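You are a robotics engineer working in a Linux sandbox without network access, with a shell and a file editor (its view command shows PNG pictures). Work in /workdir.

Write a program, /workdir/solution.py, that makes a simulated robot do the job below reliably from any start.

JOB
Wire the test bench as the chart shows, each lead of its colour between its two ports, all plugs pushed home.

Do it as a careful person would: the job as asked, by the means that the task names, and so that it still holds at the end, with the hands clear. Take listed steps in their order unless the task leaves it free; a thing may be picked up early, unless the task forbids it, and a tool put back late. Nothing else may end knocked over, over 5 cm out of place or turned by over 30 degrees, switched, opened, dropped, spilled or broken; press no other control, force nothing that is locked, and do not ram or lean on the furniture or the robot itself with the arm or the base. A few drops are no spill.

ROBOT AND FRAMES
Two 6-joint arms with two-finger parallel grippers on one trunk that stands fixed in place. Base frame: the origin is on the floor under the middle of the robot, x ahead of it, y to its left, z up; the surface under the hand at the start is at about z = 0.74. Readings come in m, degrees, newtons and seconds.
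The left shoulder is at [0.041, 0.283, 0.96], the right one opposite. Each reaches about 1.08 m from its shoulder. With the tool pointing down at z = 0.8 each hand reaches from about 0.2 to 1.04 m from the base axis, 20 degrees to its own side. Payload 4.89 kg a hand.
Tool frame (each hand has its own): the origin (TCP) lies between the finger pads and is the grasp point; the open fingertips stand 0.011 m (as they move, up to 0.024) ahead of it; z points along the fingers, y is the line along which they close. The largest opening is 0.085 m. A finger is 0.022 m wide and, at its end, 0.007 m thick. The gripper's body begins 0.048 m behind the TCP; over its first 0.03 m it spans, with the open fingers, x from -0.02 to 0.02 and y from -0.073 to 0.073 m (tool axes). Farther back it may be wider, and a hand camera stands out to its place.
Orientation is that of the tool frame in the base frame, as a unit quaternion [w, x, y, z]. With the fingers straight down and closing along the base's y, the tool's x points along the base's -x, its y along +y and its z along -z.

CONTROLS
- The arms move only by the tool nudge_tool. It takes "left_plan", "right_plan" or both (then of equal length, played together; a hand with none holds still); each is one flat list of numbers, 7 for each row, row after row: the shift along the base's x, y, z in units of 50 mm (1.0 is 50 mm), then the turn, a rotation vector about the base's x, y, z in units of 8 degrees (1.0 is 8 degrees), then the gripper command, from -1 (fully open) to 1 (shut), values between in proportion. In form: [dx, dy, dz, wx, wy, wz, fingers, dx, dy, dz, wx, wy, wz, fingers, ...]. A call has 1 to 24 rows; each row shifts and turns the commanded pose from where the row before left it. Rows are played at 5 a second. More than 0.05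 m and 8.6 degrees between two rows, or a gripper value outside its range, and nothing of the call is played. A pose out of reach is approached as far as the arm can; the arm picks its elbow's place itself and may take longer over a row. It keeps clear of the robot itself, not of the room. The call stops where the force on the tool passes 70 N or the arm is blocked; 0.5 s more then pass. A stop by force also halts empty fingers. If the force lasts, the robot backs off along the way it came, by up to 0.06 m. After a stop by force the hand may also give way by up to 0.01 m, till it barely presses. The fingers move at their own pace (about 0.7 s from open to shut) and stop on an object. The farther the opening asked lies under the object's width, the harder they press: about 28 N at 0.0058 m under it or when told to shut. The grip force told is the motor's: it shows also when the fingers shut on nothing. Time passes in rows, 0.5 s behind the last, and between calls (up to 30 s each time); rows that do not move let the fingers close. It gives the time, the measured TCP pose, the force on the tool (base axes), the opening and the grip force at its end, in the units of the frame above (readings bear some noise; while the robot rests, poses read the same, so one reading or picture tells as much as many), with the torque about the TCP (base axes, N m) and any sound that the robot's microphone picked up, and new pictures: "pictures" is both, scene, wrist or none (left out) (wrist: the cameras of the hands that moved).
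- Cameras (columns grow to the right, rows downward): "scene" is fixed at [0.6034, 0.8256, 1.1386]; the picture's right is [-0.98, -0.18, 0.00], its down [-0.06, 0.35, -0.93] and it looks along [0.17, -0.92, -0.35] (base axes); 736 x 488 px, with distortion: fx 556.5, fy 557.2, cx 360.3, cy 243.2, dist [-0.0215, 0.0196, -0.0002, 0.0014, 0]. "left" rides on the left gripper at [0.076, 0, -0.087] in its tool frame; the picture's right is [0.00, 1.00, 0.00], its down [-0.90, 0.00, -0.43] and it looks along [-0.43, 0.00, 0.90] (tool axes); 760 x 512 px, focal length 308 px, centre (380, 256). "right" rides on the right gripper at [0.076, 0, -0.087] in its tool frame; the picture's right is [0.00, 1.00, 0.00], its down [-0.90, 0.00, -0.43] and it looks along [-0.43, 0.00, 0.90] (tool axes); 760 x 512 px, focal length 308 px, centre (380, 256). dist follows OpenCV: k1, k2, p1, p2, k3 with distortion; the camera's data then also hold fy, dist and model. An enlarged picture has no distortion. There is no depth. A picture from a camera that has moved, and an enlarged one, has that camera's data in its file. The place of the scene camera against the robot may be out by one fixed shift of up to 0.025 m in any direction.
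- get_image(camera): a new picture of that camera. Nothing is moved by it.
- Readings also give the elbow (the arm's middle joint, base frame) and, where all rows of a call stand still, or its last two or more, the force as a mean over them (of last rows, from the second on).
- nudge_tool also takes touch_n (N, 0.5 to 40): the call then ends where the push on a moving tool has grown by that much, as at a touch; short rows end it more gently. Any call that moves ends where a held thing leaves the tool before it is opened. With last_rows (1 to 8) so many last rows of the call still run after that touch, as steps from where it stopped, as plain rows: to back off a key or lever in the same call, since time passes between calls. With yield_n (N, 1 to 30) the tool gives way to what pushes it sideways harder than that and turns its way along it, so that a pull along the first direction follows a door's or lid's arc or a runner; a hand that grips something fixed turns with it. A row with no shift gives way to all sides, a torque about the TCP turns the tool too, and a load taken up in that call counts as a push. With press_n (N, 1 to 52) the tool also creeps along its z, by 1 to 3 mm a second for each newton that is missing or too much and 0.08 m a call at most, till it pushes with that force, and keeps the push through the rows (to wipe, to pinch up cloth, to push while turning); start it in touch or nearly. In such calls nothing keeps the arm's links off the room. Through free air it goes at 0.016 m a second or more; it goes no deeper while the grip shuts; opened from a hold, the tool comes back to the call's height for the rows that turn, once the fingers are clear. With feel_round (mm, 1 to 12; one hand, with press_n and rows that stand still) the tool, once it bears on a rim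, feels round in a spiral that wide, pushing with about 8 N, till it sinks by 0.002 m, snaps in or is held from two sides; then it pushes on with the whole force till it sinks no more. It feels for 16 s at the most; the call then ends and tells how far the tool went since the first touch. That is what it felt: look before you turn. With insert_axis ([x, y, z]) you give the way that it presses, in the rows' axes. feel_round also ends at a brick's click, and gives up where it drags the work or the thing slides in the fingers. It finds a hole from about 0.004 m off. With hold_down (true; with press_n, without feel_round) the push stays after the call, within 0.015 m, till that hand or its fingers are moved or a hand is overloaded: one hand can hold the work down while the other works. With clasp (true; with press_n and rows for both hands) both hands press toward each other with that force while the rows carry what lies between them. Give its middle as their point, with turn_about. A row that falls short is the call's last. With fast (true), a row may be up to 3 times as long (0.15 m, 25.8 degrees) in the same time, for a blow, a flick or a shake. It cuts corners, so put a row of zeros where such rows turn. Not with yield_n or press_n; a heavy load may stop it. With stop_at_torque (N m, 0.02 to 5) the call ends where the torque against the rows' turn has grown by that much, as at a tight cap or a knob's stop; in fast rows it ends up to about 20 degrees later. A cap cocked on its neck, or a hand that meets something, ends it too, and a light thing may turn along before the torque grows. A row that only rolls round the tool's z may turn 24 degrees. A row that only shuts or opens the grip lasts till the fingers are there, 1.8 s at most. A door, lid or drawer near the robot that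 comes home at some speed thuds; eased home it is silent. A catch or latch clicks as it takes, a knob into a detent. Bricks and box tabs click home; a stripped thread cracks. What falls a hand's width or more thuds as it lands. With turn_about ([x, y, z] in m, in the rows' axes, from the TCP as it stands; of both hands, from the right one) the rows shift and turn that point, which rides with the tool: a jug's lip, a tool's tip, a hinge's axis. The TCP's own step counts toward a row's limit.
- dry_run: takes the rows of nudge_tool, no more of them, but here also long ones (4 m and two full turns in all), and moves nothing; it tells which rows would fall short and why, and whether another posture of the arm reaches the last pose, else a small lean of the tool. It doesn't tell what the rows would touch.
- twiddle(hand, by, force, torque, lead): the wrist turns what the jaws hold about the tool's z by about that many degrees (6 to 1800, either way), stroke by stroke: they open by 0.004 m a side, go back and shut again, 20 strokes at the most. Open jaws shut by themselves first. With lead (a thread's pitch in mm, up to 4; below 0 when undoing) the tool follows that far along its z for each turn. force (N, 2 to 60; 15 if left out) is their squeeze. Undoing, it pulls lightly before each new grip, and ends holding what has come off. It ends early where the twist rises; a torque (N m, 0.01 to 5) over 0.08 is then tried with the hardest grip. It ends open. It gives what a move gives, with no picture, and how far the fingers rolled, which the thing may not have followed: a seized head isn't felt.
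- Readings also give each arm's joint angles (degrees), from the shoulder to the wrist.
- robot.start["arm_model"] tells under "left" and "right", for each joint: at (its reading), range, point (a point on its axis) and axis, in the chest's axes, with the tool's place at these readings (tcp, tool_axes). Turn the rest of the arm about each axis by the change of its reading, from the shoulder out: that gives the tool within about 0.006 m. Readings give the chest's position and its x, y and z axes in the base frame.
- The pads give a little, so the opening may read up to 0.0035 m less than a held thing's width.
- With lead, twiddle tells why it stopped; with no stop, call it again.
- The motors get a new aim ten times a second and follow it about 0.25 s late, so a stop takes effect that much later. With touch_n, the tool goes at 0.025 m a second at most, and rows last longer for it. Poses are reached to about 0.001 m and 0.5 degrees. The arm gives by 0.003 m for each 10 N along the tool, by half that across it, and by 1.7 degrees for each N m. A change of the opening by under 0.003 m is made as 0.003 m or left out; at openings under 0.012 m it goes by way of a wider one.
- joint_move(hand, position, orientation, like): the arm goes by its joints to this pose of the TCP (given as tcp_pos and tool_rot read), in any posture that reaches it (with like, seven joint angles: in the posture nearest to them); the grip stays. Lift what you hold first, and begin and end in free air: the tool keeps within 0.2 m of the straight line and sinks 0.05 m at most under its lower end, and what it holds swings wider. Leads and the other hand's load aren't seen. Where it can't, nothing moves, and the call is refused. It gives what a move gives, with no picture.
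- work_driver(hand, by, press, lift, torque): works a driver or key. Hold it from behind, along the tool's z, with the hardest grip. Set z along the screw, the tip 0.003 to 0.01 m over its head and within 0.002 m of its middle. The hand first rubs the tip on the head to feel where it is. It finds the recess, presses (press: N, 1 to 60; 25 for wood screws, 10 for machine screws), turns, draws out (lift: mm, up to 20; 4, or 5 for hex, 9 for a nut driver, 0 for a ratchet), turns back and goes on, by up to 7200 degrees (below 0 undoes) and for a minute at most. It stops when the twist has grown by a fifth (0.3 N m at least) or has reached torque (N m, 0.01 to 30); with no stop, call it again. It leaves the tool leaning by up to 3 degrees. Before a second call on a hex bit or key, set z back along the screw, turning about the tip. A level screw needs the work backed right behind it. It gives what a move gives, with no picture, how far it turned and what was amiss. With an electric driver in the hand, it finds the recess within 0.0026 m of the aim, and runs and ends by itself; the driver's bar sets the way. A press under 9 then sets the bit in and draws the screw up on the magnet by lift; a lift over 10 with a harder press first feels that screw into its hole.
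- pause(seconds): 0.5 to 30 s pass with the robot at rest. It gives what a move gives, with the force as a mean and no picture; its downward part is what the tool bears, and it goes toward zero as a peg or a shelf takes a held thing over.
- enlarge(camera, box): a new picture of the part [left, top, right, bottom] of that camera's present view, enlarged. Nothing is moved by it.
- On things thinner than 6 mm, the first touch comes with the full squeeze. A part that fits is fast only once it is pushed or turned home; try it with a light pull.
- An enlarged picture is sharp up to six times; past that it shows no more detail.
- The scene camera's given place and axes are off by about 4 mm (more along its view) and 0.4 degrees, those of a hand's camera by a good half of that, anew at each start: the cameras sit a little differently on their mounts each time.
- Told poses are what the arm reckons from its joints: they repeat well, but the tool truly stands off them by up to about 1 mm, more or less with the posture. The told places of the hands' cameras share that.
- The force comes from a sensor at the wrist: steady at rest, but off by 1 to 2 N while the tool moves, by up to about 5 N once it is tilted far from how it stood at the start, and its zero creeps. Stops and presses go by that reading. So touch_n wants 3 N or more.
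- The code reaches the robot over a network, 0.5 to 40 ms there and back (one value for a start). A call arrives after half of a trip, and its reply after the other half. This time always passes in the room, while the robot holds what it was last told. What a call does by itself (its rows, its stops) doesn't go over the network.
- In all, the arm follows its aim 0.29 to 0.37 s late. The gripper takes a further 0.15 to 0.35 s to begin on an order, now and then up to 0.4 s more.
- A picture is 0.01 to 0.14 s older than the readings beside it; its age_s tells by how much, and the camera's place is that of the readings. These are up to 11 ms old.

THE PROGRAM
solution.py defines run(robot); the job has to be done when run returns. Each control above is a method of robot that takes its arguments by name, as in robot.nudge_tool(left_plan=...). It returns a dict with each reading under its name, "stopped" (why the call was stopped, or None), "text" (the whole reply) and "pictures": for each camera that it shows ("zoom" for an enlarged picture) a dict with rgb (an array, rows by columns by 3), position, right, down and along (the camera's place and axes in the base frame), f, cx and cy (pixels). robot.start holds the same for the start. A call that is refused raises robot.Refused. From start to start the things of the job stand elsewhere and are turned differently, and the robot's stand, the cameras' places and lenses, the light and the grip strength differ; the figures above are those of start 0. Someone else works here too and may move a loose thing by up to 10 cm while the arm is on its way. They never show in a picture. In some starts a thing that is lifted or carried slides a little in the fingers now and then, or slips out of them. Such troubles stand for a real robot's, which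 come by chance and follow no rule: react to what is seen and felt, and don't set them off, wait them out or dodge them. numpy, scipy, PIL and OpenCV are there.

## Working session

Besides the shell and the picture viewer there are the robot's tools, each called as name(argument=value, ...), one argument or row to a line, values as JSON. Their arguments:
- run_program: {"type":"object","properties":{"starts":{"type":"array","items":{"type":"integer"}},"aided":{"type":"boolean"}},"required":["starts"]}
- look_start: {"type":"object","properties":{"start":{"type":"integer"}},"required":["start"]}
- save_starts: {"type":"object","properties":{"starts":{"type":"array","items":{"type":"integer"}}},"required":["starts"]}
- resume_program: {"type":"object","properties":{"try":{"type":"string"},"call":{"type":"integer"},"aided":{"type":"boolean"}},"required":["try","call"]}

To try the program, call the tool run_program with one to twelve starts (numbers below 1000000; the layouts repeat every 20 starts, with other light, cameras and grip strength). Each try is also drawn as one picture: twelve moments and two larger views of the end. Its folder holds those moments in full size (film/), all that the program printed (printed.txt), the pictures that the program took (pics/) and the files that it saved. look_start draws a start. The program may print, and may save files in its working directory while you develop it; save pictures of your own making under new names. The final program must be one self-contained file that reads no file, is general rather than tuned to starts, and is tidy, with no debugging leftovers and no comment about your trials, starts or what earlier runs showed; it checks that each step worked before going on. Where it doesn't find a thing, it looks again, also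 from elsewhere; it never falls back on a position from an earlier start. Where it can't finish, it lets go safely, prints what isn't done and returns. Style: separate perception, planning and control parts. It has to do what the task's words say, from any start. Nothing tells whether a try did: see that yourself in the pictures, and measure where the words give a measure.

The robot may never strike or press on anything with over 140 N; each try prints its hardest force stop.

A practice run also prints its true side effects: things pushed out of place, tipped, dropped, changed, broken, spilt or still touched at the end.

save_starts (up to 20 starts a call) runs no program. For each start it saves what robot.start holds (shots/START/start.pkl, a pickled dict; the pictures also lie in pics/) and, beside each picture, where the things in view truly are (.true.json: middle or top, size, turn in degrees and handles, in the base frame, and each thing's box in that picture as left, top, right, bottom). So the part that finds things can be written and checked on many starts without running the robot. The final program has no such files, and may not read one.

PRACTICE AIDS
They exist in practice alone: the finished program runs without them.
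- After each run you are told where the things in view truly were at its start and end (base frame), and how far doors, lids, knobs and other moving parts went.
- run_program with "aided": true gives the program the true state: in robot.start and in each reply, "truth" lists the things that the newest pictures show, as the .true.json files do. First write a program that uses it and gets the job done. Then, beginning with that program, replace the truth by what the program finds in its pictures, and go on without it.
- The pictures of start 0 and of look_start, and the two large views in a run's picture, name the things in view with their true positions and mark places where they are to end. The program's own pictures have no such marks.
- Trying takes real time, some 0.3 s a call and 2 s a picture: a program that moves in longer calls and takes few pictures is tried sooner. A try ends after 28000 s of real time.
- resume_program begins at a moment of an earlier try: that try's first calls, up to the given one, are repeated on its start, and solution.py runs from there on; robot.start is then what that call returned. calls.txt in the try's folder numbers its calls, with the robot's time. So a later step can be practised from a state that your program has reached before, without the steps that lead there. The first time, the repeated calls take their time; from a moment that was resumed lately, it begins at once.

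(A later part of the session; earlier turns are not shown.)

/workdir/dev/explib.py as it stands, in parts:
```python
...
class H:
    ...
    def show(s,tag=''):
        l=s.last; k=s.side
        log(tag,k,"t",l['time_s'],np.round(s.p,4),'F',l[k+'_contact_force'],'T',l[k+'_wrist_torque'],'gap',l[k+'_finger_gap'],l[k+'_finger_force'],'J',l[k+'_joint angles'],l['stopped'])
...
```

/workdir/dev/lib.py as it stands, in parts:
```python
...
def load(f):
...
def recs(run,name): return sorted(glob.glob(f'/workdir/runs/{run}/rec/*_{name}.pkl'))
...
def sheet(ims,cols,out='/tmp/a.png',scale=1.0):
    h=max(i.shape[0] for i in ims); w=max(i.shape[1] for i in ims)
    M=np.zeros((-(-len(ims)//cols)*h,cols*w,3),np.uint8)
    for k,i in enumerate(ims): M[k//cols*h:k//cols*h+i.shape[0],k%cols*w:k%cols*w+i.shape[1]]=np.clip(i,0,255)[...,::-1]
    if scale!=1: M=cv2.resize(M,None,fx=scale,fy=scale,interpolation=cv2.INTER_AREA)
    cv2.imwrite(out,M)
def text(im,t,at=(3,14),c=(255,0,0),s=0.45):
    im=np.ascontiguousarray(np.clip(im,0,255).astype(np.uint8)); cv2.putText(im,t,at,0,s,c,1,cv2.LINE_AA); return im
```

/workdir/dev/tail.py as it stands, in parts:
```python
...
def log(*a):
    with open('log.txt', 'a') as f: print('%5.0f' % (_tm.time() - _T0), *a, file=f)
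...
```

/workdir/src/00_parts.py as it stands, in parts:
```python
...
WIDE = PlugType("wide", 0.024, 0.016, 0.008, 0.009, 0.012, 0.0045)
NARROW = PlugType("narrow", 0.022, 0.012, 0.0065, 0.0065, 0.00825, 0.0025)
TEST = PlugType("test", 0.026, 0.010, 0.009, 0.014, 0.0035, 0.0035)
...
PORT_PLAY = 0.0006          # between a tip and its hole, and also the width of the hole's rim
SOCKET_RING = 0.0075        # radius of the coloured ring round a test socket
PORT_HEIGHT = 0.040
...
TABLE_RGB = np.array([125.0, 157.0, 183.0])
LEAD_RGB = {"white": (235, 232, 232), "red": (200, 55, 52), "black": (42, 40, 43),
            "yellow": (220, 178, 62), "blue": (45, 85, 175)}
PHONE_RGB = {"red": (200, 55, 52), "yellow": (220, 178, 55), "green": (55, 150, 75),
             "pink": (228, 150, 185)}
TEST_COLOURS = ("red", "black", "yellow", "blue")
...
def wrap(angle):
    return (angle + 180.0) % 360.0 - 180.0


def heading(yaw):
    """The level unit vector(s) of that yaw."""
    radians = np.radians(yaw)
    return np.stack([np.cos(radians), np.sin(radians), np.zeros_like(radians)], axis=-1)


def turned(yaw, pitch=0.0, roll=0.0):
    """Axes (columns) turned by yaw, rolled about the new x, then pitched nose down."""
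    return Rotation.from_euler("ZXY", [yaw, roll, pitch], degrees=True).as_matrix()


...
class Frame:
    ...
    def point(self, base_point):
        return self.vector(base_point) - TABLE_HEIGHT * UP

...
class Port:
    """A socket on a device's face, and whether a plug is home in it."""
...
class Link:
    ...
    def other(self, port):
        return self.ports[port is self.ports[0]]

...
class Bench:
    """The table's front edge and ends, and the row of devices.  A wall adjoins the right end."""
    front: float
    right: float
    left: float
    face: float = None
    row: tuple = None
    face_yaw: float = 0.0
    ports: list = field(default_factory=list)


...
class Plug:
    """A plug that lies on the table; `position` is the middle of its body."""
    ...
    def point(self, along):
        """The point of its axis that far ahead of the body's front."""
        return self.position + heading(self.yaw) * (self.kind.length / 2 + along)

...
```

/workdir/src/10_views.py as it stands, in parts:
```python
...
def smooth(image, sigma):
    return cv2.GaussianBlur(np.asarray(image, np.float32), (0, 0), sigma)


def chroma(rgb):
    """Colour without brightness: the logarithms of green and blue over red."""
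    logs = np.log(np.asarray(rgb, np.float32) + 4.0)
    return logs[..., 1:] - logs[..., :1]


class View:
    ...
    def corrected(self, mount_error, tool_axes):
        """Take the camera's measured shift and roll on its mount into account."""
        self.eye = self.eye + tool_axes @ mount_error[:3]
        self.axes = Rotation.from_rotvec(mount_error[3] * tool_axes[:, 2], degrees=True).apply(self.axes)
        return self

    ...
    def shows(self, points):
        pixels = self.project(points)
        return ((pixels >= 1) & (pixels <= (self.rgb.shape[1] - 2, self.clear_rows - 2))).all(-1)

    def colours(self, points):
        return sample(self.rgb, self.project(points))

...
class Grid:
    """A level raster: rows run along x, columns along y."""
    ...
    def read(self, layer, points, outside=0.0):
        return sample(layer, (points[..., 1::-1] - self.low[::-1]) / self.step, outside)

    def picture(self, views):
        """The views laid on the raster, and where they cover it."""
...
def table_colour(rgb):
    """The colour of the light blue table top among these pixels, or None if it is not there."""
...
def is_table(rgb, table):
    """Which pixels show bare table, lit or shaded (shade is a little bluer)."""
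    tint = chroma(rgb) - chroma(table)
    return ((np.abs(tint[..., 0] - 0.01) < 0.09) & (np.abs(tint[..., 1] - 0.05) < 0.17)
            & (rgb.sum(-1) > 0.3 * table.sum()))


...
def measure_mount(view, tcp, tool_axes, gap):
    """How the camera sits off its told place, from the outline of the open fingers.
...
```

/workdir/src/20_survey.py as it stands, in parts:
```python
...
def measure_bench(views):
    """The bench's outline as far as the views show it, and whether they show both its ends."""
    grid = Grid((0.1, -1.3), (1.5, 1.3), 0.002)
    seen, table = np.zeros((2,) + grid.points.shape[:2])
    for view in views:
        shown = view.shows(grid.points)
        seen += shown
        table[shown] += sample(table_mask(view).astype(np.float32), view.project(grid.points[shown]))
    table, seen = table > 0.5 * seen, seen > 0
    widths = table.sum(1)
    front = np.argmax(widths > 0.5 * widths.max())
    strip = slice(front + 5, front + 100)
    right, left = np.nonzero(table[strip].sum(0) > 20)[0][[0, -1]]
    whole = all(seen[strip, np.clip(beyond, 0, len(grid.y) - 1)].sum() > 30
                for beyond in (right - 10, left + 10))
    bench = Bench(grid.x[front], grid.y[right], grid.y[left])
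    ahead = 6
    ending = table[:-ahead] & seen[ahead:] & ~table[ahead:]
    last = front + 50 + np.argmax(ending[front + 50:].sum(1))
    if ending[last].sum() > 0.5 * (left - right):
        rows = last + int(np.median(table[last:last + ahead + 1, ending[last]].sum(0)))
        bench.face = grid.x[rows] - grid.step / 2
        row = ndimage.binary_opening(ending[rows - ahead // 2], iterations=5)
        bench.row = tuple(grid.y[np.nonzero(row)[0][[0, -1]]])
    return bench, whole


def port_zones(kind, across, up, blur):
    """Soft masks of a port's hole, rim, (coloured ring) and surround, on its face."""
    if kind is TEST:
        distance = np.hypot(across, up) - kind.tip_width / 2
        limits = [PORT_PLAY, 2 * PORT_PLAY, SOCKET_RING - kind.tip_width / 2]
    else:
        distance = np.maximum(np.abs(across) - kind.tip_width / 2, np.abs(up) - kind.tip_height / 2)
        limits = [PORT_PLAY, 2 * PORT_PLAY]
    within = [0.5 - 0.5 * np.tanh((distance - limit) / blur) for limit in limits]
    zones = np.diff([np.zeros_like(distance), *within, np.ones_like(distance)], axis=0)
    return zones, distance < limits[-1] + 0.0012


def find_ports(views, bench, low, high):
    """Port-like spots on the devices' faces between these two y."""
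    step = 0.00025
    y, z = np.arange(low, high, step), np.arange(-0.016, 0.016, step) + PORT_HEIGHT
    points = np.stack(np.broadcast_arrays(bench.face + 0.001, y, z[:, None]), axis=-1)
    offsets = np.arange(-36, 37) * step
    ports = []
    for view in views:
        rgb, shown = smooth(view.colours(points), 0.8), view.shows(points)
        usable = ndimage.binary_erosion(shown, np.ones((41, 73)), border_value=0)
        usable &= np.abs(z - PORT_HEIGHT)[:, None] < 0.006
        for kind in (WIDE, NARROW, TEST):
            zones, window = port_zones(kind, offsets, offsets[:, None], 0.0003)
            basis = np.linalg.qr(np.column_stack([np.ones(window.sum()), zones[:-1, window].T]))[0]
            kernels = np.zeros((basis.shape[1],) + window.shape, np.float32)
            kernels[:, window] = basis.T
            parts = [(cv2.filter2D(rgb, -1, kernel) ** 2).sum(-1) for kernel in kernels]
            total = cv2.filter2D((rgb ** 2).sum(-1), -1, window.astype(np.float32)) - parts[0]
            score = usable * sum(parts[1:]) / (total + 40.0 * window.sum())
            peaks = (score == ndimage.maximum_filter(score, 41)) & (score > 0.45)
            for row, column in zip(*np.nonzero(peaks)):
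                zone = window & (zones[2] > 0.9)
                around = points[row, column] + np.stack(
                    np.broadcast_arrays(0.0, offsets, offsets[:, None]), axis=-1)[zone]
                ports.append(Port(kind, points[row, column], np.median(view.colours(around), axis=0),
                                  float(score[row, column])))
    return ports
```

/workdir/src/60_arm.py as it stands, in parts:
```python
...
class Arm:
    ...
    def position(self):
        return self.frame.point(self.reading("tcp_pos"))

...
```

View /tmp/a.png

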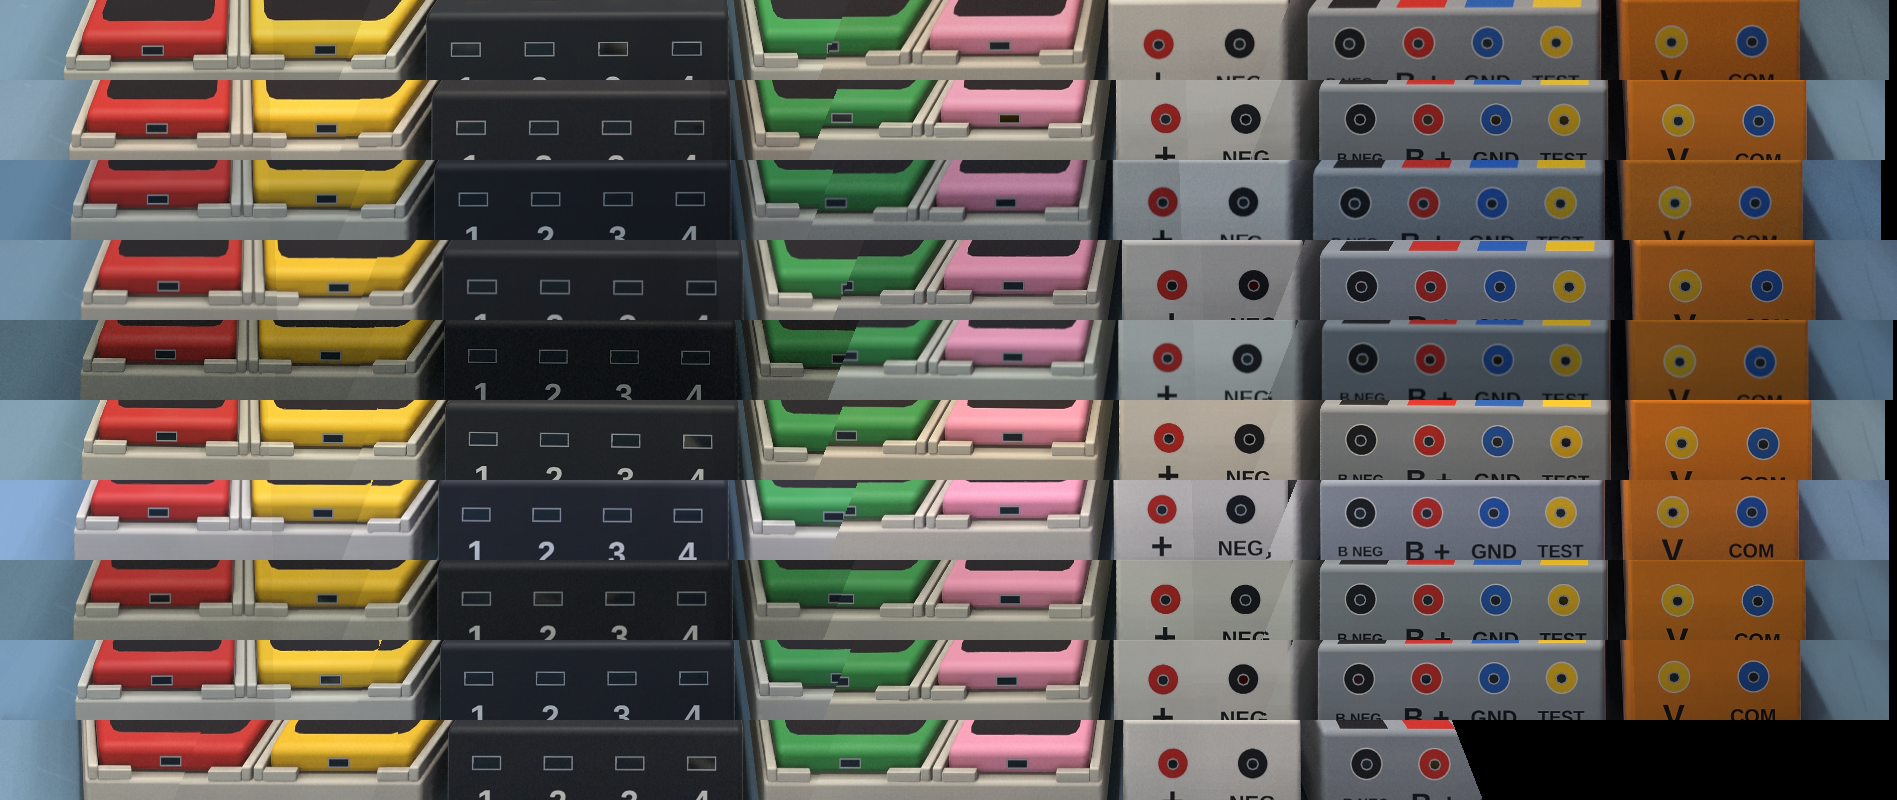

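```bash
cd /workdir && python3 - <<'E'
p='/workdir/src/20_survey.py'; s=open(p).read()
s=s.replace('''        bench.face = grid.x[rows] - grid.step / 2
        row = ndimage.binary_opening(ending[rows - ahead // 2], iterations=5)
        bench.row = tuple(grid.y[np.nonzero(row)[0][[0, -1]]])
''','''        bench.face = grid.x[rows]
''')
a=s.index('def port_zones')
s=s[:a]+'''def port_zones(kind, across, up, blur):
    """Soft masks of a port's hole, rim, (coloured ring) and surround, and where they all hold."""
    if kind is TEST:
        distance = np.hypot(across, up) - kind.tip_width / 2
        limits = [PORT_PLAY, 2 * PORT_PLAY, SOCKET_RING - kind.tip_width / 2]
    else:
        distance = np.maximum(np.abs(across) - kind.tip_width / 2, np.abs(up) - kind.tip_height / 2)
        limits = [PORT_PLAY, 2 * PORT_PLAY]
    within = [0.5 - 0.5 * np.tanh((distance - limit) / blur) for limit in limits]
    zones = np.diff([np.zeros_like(distance), *within, np.ones_like(distance)], axis=0)
    return zones, distance < limits[-1] + 0.0012


def port_likeness(kind, rgb, step):
    """For each place of a face's picture, how much of its variance a port there would explain."""
    offsets = np.arange(-round(0.009 / step), round(0.009 / step) + 1) * step
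    zones, window = port_zones(kind, offsets, offsets[:, None], 0.0003)
    basis = np.linalg.qr(np.column_stack([np.ones(window.sum()), zones[:-1, window].T]))[0]
    kernels = np.zeros((basis.shape[1],) + window.shape)
    kernels[:, window] = basis.T
    rgb = rgb.astype(float)
    mean, *parts = [(cv2.filter2D(rgb, -1, kernel) ** 2).sum(-1) for kernel in kernels]
    variance = cv2.filter2D((rgb ** 2).sum(-1), -1, window.astype(float)) - mean
    return sum(parts) / (variance + 40.0 * window.sum())


def face_points(middle, across, up):
    """Points of the upright face through `middle`: rows run upward, columns to the left."""
    return middle + np.stack(np.broadcast_arrays(0.0, across, up[:, None]), axis=-1)


def find_ports(view, bench):
    """The empty ports that a view shows."""
    step = 0.00025
    middle = np.array([bench.face, 0.0, PORT_HEIGHT])
    across = np.arange(bench.right, bench.left, step)
    across = across[view.shows(face_points(middle, across, np.zeros(1)))[0]]
    if len(across) < 100:
        return []
    points = face_points(middle, across, np.arange(-0.018, 0.018, step))
    rgb = smooth(view.colours(points), 0.8)
    usable = ndimage.minimum_filter(view.shows(points), 71, mode="constant")
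    ports = []
    for kind in (WIDE, NARROW, TEST):
        score = usable * port_likeness(kind, rgb, step)
        for row, column in zip(*np.nonzero((score == ndimage.maximum_filter(score, 41)) & (score > 0.6))):
            offsets = np.arange(-35, 36) * step
            zones, window = port_zones(kind, offsets, offsets[:, None], 0.0003)
            patch = rgb[row - 35:row + 36, column - 35:column + 36]
            ray = points[row, column] - view.eye
            ports.append(Port(kind, view.eye + ray * (PORT_HEIGHT - view.eye[2]) / ray[2],
                              np.median(patch[window & (zones[2] > 0.9)], axis=0), score[row, column]))
    return ports


def settle_ports(sightings):
    """One port for each place, the clearest of its sightings."""
    ports = []
    for port in sorted(sightings, key=lambda port: -port.score):
        if all(abs(port.position[1] - other.position[1]) > 0.02 for other in ports):
            ports.append(port)
    return sorted(ports, key=lambda port: -port.position[1])


def name_by_colour(ports, names, palette):
    """The ports in the order of these colour names."""
    seen, known = chroma([port.rgb for port in ports]), chroma([palette[name] for name in names])
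    misfit = np.linalg.norm(known[:, None] - seen, axis=-1) ** 2
    return [ports[k] for k in optimize.linear_sum_assignment(misfit)[1]]


def read_chart(view):
    """The phones' colours from the top of the chart down, or None if their swatches don't show."""
    rgb = smooth(view.rgb, 1.2)[:view.clear_rows]
    tint = chroma(rgb)
    references = chroma([*PHONE_RGB.values(), TABLE_RGB, LEAD_RGB["white"], (220, 200, 210)])
    nearest = np.linalg.norm(tint[:, :, None] - references, axis=-1).argmin(-1)
    swatches = []
    for number in range(len(PHONE_RGB)):
        mask = ndimage.binary_opening((nearest == number) & (rgb.max(-1) > 60), iterations=2)
        _, _, stats, centres = cv2.connectedComponentsWithStats(mask.astype(np.uint8))
        width, height, area = stats[:, 2:].T
        compact = (area > 0.6 * width * height) & (area > 40) & (area < 3000) & (width < 1.5 * height)
        swatches.append(np.column_stack([centres, np.sqrt(area)])[compact])
    for column in map(np.array, itertools.product(*swatches)):
        order = np.argsort(-column[:, 1])
        steps, size = np.diff(column[order, :2], axis=0), column[:, 2].mean()
        pitch = np.abs(steps.mean(0))
        if (np.ptp(steps, axis=0).max() < 0.4 * size and np.ptp(column[:, 2]) < 0.4 * size
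                and pitch[0] < pitch[1] < 2.5 * size):
            return [list(PHONE_RGB)[k] for k in order]
    return None
'''
open(p,'w').write(s)
p='/workdir/src/00_parts.py'; s=open(p).read()
s=s.replace("    row: tuple = None\n","")
open(p,'w').write(s)
E
cat > src/30_leads.py <<'E'
# ======================================================================================
# Perception: the leads on the table
# ======================================================================================

def table_shading(rgb, table, valid, blur):
    """What the bare table would look like at each pixel, with the soft shadows on it."""
    bare = ndimage.binary_erosion(is_table(rgb, table) & valid, iterations=2).astype(np.float32)
    small = cv2.resize(np.dstack([rgb * bare[..., None], bare]), None, fx=0.125, fy=0.125,
                       interpolation=cv2.INTER_AREA)
    mixed = smooth(small, blur / 8) + 0.01 * smooth(small, blur / 2) + 1e-5 * np.append(table, 1.0)
    return cv2.resize((mixed[..., :3] / mixed[..., 3:]).astype(np.float32), rgb.shape[1::-1])


def lead_masks(rgb, shading):
    """For each colour of lead, the pixels that have it."""
    logs = np.log((rgb + 4.0) / (shading + 4.0))
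    green, blue = logs[..., 1] - logs[..., 0], logs[..., 2] - logs[..., 0]
    masks = {"red": green < -0.75, "yellow": (green > -0.7) & (blue < -0.9), "blue": blue > 0.5,
             "black": (logs[..., 2] < -0.75) & (blue < 0.08) & (blue > -0.75)}
    fringe = ndimage.binary_dilation(masks["red"] | masks["yellow"], iterations=2)
    masks["white"] = ~fringe & (logs[..., 0] - 1.5 * blue > 0.45) & (logs[..., 0] > -0.2)
    return masks


class Scan:
    """What lies on the table, from views out of one place."""

    def __init__(self, views, bench, low, high, step):
        self.grid, self.eye = Grid(low, high, step, z=0.003), views[0].eye
        rgb, seen = self.grid.picture(views)
        rgb = smooth(rgb, 0.7)
        x, y = self.grid.points[..., 0], self.grid.points[..., 1]
        self.valid = (ndimage.binary_erosion(seen, iterations=3) & (x > bench.front + 0.002)
                      & (x < bench.face - 0.007) & (y > bench.right + 0.006) & (y < bench.left - 0.003))
        table = table_colour(rgb[self.valid])
        shading = table_shading(rgb, TABLE_RGB if table is None else table, self.valid, 0.008 / step)
        self.masks = {colour: ndimage.binary_opening(mask & self.valid).astype(np.float32)
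                      for colour, mask in lead_masks(rgb, shading).items()}
        self.taken = np.max(list(self.masks.values()), axis=0)
        self.plugs = [plug for colour in self.masks for plug in self.find_plugs(colour)]

    def apparent(self, points):
        """Where points at any height show on the raster."""
        return self.eye + (points - self.eye) * (self.eye[2] - self.grid.z) / (self.eye[2] - points[..., 2:])

    def plug_likeness(self, layer, kind, middles, yaws):
        """How well a layer shows a plug's body at each of these places and yaws, its cable behind."""
        forward, sideways = heading(yaws)[:, None], heading(yaws + 90.0)[:, None]
        lean = (middles.mean(0) - self.eye) * kind.height / 2 / self.eye[2]
        length = kind.length / 2 + 0.6 * np.abs(forward @ lean)[..., None]
        width = kind.width / 2 + 0.6 * np.abs(sideways @ lean)[..., None]

        def cover(along, beyond, across, aside):
            along, beyond, across, aside = (np.ravel(part)[:, None] for part in
                                            np.broadcast_arrays(along, beyond, across, aside))
            offsets = forward * (along * length + beyond) + sideways * (across * width + aside)
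            return self.grid.read(layer, self.apparent(middles)[:, None, None] + offsets).mean(-1)

        sides, spread = np.array([[-1.0], [1.0]]), np.linspace(-0.7, 0.7, 5)
        body = (cover(spread, 0.0, sides, -0.001 * sides) + cover(sides, -0.001 * sides, spread, 0.0)) / 2
        flanks = cover(spread, 0.0, sides, 0.002 * sides)
        shoulders = cover(-1.0, np.array([-0.002, -0.005]), 0.0, sides * (kind.width / 2 + 0.0005))
        cable = cover(-1.0, -np.arange(0.002, 0.026, 0.003), 0.0, 0.0)
        ahead = cover(1.0, kind.tip_length + np.array([0.002, 0.005, 0.008]), 0.0, 0.001 * sides)
        cheeks = cover(1.0, np.array([0.002, 0.004]), sides, 0.0)
        return body + 0.4 * (cable - 1) - 0.5 * flanks - 0.25 * (shoulders + cheeks) - 0.15 * ahead

    def fit_plug(self, colour, layer, kind, middle):
        """The plug of that kind that fits best near a place."""
        yaw, middle = 0.0, np.array([*middle[:2], kind.height / 2])
        for reach, turn, count in ((0.006, 180.0, 48), (0.002, 8.0, 9), (0.0007, 2.0, 5)):
            span = np.linspace(-reach, reach, 7)
            middles = middle + np.array(list(itertools.product(span, span, [0.0])))
            yaws = yaw + np.linspace(-turn, turn, count)
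            scores = self.plug_likeness(layer, kind, middles, yaws)
            best, best_yaw = np.unravel_index(scores.argmax(), scores.shape)
            middle, yaw = middles[best], yaws[best_yaw]
        return Plug(colour, kind, middle, wrap(yaw), float(scores.max()))

    def find_plugs(self, colour):
        mask, step = self.masks[colour], self.grid.step
        kinds = (WIDE, NARROW) if colour == "white" else (TEST,)
        solid = cv2.morphologyEx(mask, cv2.MORPH_CLOSE, np.ones((3, 3)))
        depth = smooth(cv2.distanceTransform(solid.astype(np.uint8), cv2.DIST_L2, 5), 0.002 / step) * step
        peaks = (depth == ndimage.maximum_filter(depth, int(0.012 / step))) & (depth > 0.19 * kinds[-1].width)
        layer = smooth(solid, 0.0007 / step)
        fits = [self.fit_plug(colour, layer, kind, middle) for middle in self.grid.points[peaks] for kind in kinds]
        plugs = []
        for plug in sorted(fits, key=lambda plug: -plug.score):
            if plug.score > 0.4 and all(np.linalg.norm(plug.position - other.position) > 0.012 for other in plugs):
                plugs.append(plug)
        return plugs
E
cat >> dev/lib.py <<'E'
def draw_scan(sc,views,scale=1.0,masks=False):
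    rgb,_=sc.grid.picture(views)
    if masks:
        rgb=np.full_like(rgb,110)*sc.valid[...,None]
        for c,m in sc.masks.items(): rgb[m>0]=LEAD_RGB[c]
    im=np.ascontiguousarray(cv2.resize(rgb[::-1,::-1],None,fx=scale,fy=scale,interpolation=cv2.INTER_AREA).astype(np.uint8))
    def px(p): 
        q=(p[1::-1]-sc.grid.low[::-1])/sc.grid.step; return (int((rgb.shape[1]-1-q[0])*scale),int((rgb.shape[0]-1-q[1])*scale))
    for p in sc.plugs:
        cv2.line(im,px(p.position),px(p.point(0.02)),(255,0,255),1)
        cv2.putText(im,'%s%s%.2f'%(p.colour[:3] if p.colour!='white' else '',p.kind.name[0].upper() if p.colour=='white' else '',p.score),tuple(np.array(px(p.position))+(-18,-9)),0,0.4,(0,255,0) if masks else (0,0,0),1,cv2.LINE_AA)
    draw_scan.px=px
    return im
E
cat > /tmp/t.py <<'E'
exec(open('/workdir/dev/lib.py').read())
ims=[]
for s in (0,1,4,6,8,10,12,14,15,16):
    r=f'008_start{s}'
    bench,_=measure_bench(load(recs(r,'bench')[0])[0])
    ps=[]
    for k,fm in enumerate(recs(r,'mount')):
        v,p,R,gap=load(fm); e,q=measure_mount(v,p,R,gap)
        for f in recs(r,'sweep')[2*k:2*k+2]:
            for v in load(f)[0]: ps+=find_ports(v.corrected(e,turned(0,160)),bench)
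        vs=[v.corrected(e,turned(0,172)) for v in load(recs(r,'scan')[k])[0]]
        vs=vs[1:]+vs[:1]
        t=time.time(); sc=Scan(vs,bench,(bench.front,vs[0].eye[1]-0.35),(bench.face,vs[0].eye[1]+0.35),0.0006); t=time.time()-t
        ims.append(text(draw_scan(sc,vs,0.7,True),'%d %.1fs'%(s,t)))
    ps=settle_ports(ps)
    ph=name_by_colour([p for p in ps if p.kind is NARROW],list(PHONE_RGB),PHONE_RGB)
    te=[p for p in ps if p.kind is TEST]
    print(s,''.join(p.kind.name[0] for p in ps),[ps.index(p) for p in ph],len(te)==8 and [ps.index(p) for p in name_by_colour(te,TEST_COLOURS*2,LEAD_RGB)],[read_chart(v) for v in load(recs(r,'chart')[0])])
    print('   x',np.array([p.position[0]*1e3-900 for p in ps]).round(1),'%.3f'%bench.face)
sheet(ims[:10],2); sheet(ims[10:],2,'/tmp/b.png')
E
python3 /tmp/t.py
```

```text
0 nnwwwwnntttttttt [0, 1, 6, 7] [11, 9, 13, 15, 8, 10, 14, 12] [None, ['green', 'red', 'pink', 'yellow']]
   x [4.9 5.1 5.6 5.6 5.6 5.6 5.9 7.2 7.9 8.5 8.5 8.7 8.7 9.  9.2 9.5] 0.910
1 nnwwwwnntttttttt [0, 1, 6, 7] [8, 10, 14, 15, 11, 9, 13, 12] [None, ['green', 'red', 'pink', 'yellow']]
   x [1.9 1.9 1.9 1.9 2.4 2.4 2.1 6.8 6.8 6.8 6.5 6.3 6.3 6.3 5.7 5.7] 0.906
4 nnwwwwnntttttttt [0, 1, 6, 7] [8, 9, 14, 15, 11, 10, 13, 12] [None, ['green', 'red', 'pink', 'yellow']]
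   x [6.5 6.8 6.5 6.5 6.8 6.8 6.8 4.7 5.  5.2 4.5 4.5 4.5 4.5 4.7 5. ] 0.906
6 nnwwwwnntttttttt [0, 1, 6, 7] [11, 9, 13, 12, 8, 10, 14, 15] [None, ['green', 'red', 'pink', 'yellow']]
   x [4.9 4.2 4.6 4.6 4.4 4.1 3.6 5.2 5.4 5.4 5.4 5.4 4.9 4.9 5.2 5.2] 0.908
8 nnwwwwnntttttttt [0, 1, 6, 7] [11, 10, 14, 12, 8, 9, 13, 15] [None, ['green', 'red', 'pink', 'yellow']]
   x [5.1 4.3 4.3 4.1 3.8 3.3 2.8 3.8 3.3 2.8 2.3 2.  2.3 2.  1.5 1.2] 0.902
10 nnwwwwnntttttttt [0, 1, 6, 7] [8, 9, 14, 15, 11, 10, 13, 12] [None, ['green', 'red', 'pink', 'yellow']]
   x [6.1 5.  4.8 4.3 3.7 3.5 2.5 5.5 5.3 4.8 4.3 3.7 3.5 3.  2.5 2.2] 0.904
12 nnwwwwnntttttttt [0, 1, 6, 7] [8, 10, 13, 15, 11, 9, 14, 12] [None, ['green', 'red', 'pink', 'yellow']]
   x [4.1 3.6 3.3 3.1 2.6 2.6 2.  5.2 5.7 5.7 5.7 5.7 3.9 4.1 4.1 4.4] 0.900
14 nnwwwwnntttttttt [0, 1, 6, 7] [11, 10, 14, 15, 8, 9, 13, 12] [None, ['green', 'red', 'pink', 'yellow']]
   x [5.  5.  5.  5.  5.  5.  5.  4.5 4.5 4.5 4.3 4.  4.3 4.  3.7 3.7] 0.904
15 nnwwwwnntttttttt [0, 1, 6, 7] [8, 9, 13, 12, 11, 10, 14, 15] [None, ['green', 'red', 'pink', 'yellow']]
   x [4.  4.3 4.5 5.  5.  5.3 5.3 3.7 4.5 4.5 4.8 5.  5.  5.3 5.5 6.1] 0.904
16 nnwwwwnntttt [0, 1, 6, 7] False [None, None]
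   x [ 1.7  0.7  0.7  0.7  0.5  0.5  0.2  0.2  0.5  0.5  0.2 -0. ] 0.902
```

View /tmp/a.png

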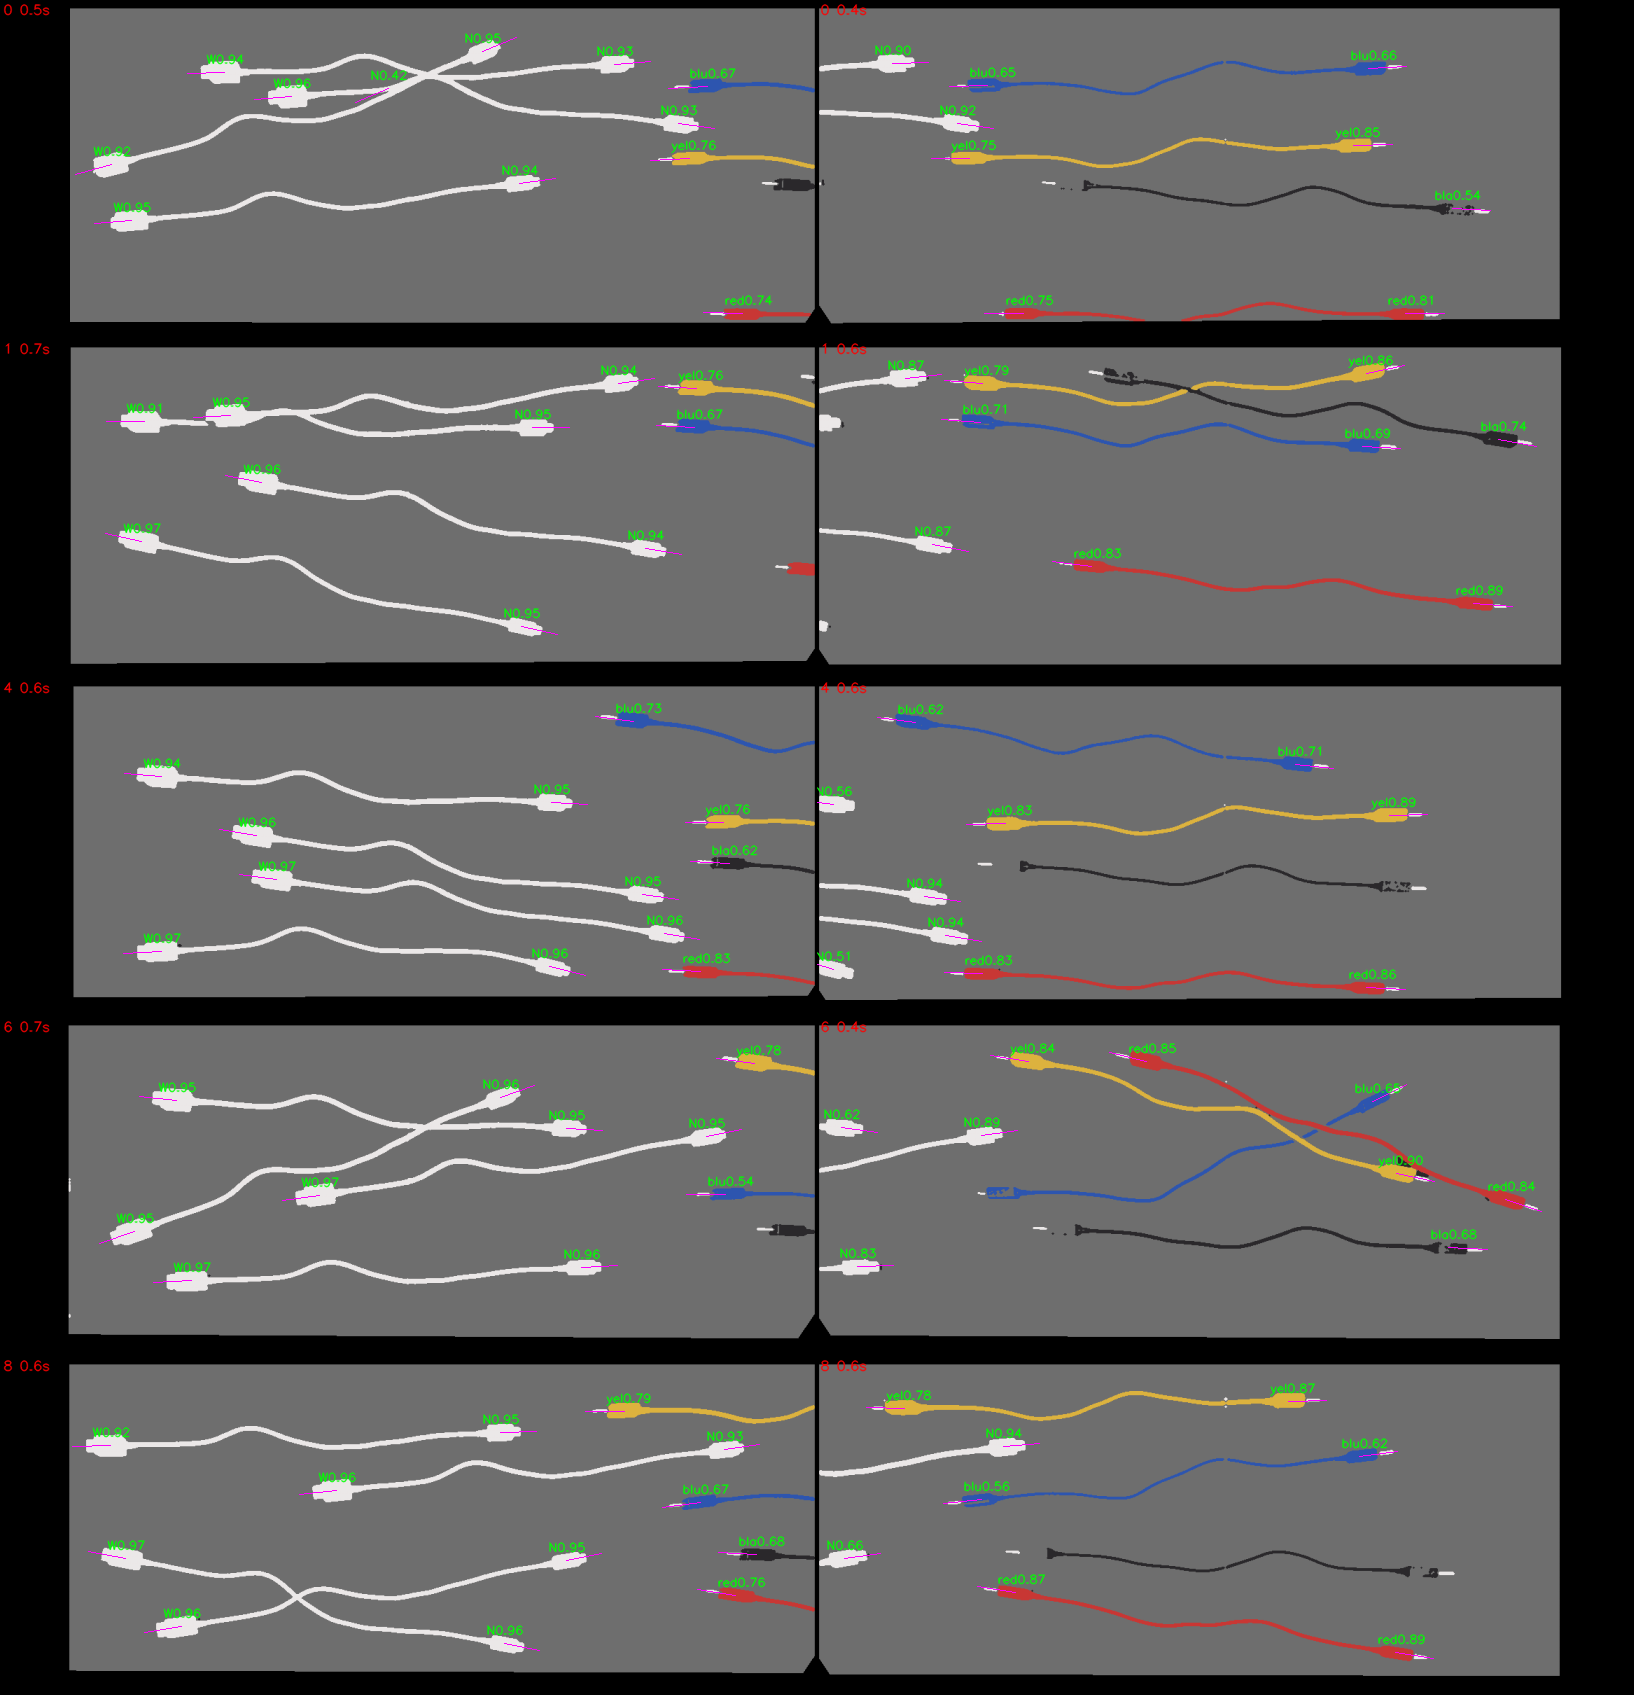

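```bash
cd /workdir && cat > /tmp/t.py <<'E'
exec(open('/workdir/dev/lib.py').read())
ims=[]
_lm=lead_masks
def lead_masks(rgb,sh):
    global L; L=np.log((rgb+4)/(sh+4)); return _lm(rgb,sh)
for s in (0,4,6,8,10,12,14,15):
    r=f'008_start{s}'
    bench,_=measure_bench(load(recs(r,'bench')[0])[0])
    vs=load(recs(r,'scan')[1])[0]; vs=vs[1:]+vs[:1]
    sc=Scan(vs,bench,(bench.front,vs[0].eye[1]-0.3),(bench.face,vs[0].eye[1]+0.3),0.0006)
    v=sc.valid&(smooth(np.abs(L).sum(-1),1)>0.25)
    b=L[...,2]-L[...,0]; l=L[...,2]
    H=np.histogram2d(l[v],b[v],[np.linspace(-2,1,200),np.linspace(-2,1.6,240)])[0]
    im=np.repeat((255-np.clip(np.log1p(H)*70,0,255))[::-1,:,None],3,2); im=cv2.resize(im,None,fx=2,fy=2,interpolation=0)
    for bb in (-1,-.5,0,.5,1): im[:,int((bb+2)/3.6*480)]=(255,150,150)
    for ll in (-1.5,-1,-.5,0,.5): im[int((1-ll)/3*398)]=(255,150,150)
    ims.append(text(im,'%d x=blue y=logB'%s))
sheet(ims,4)
E
python3 /tmp/t.py
```

```text
(no output)
```

View /tmp/a.png

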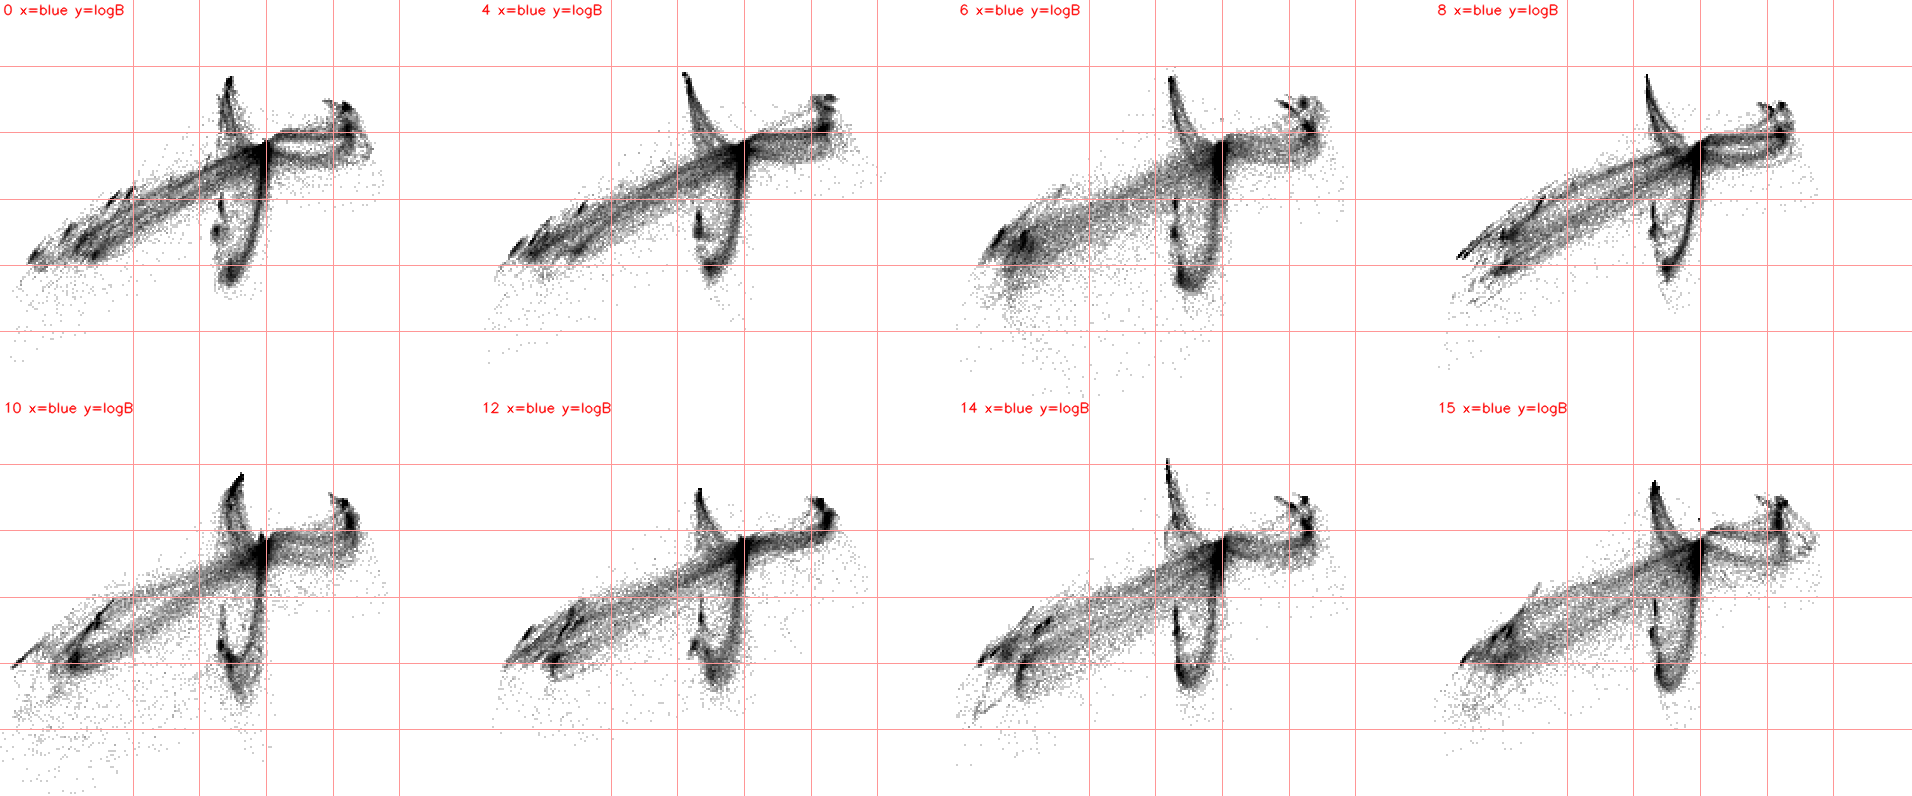

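```bash
cd /workdir && python3 - <<'E'
p='/workdir/src/30_leads.py'; s=open(p).read()
a=s.index('    masks = {"red"'); b=s.index('    return masks')
s=s[:a]+'''    masks = {"red": green < -0.6, "yellow": (green > -0.6) & (blue < -0.7), "blue": blue > 0.28}
    warm = ndimage.binary_opening(masks["red"] | masks["yellow"])
    plain = ~ndimage.binary_dilation(warm, iterations=2) & (blue < 0.15)
    masks["white"] = plain & (logs[..., 0] - 1.5 * blue > 0.45) & (logs[..., 2] > -0.25)
    masks["black"] = plain & (logs[..., 2] + 1.5 * blue < -0.7) & (logs[..., 2] < -0.25)
'''+s[b:]
s=s.replace("plug.score > 0.4 and","plug.score > 0.45 and")
open(p,'w').write(s)
E
cat > /tmp/t.py <<'E'
exec(open('/workdir/dev/lib.py').read())
ims=[]
for s in (0,4,6,8,10,12,14,15,16):
    r=f'008_start{s}'
    bench,_=measure_bench(load(recs(r,'bench')[0])[0])
    for k,fm in enumerate(recs(r,'mount')):
        if k==0 and s<10: continue
        v,p,R,gap=load(fm); e,q=measure_mount(v,p,R,gap)
        vs=[v.corrected(e,turned(0,172)) for v in load(recs(r,'scan')[k])[0]]
        vs=vs[1:]+vs[:1]
        t=time.time(); sc=Scan(vs,bench,(bench.front,vs[0].eye[1]-0.33),(bench.face,vs[0].eye[1]+0.33),0.0006); t=time.time()-t
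        ims.append(text(draw_scan(sc,vs,0.6,True),'%d %.1fs'%(s,t)))
sheet(ims,3)
E
python3 /tmp/t.py
```

```text
(no output)
```

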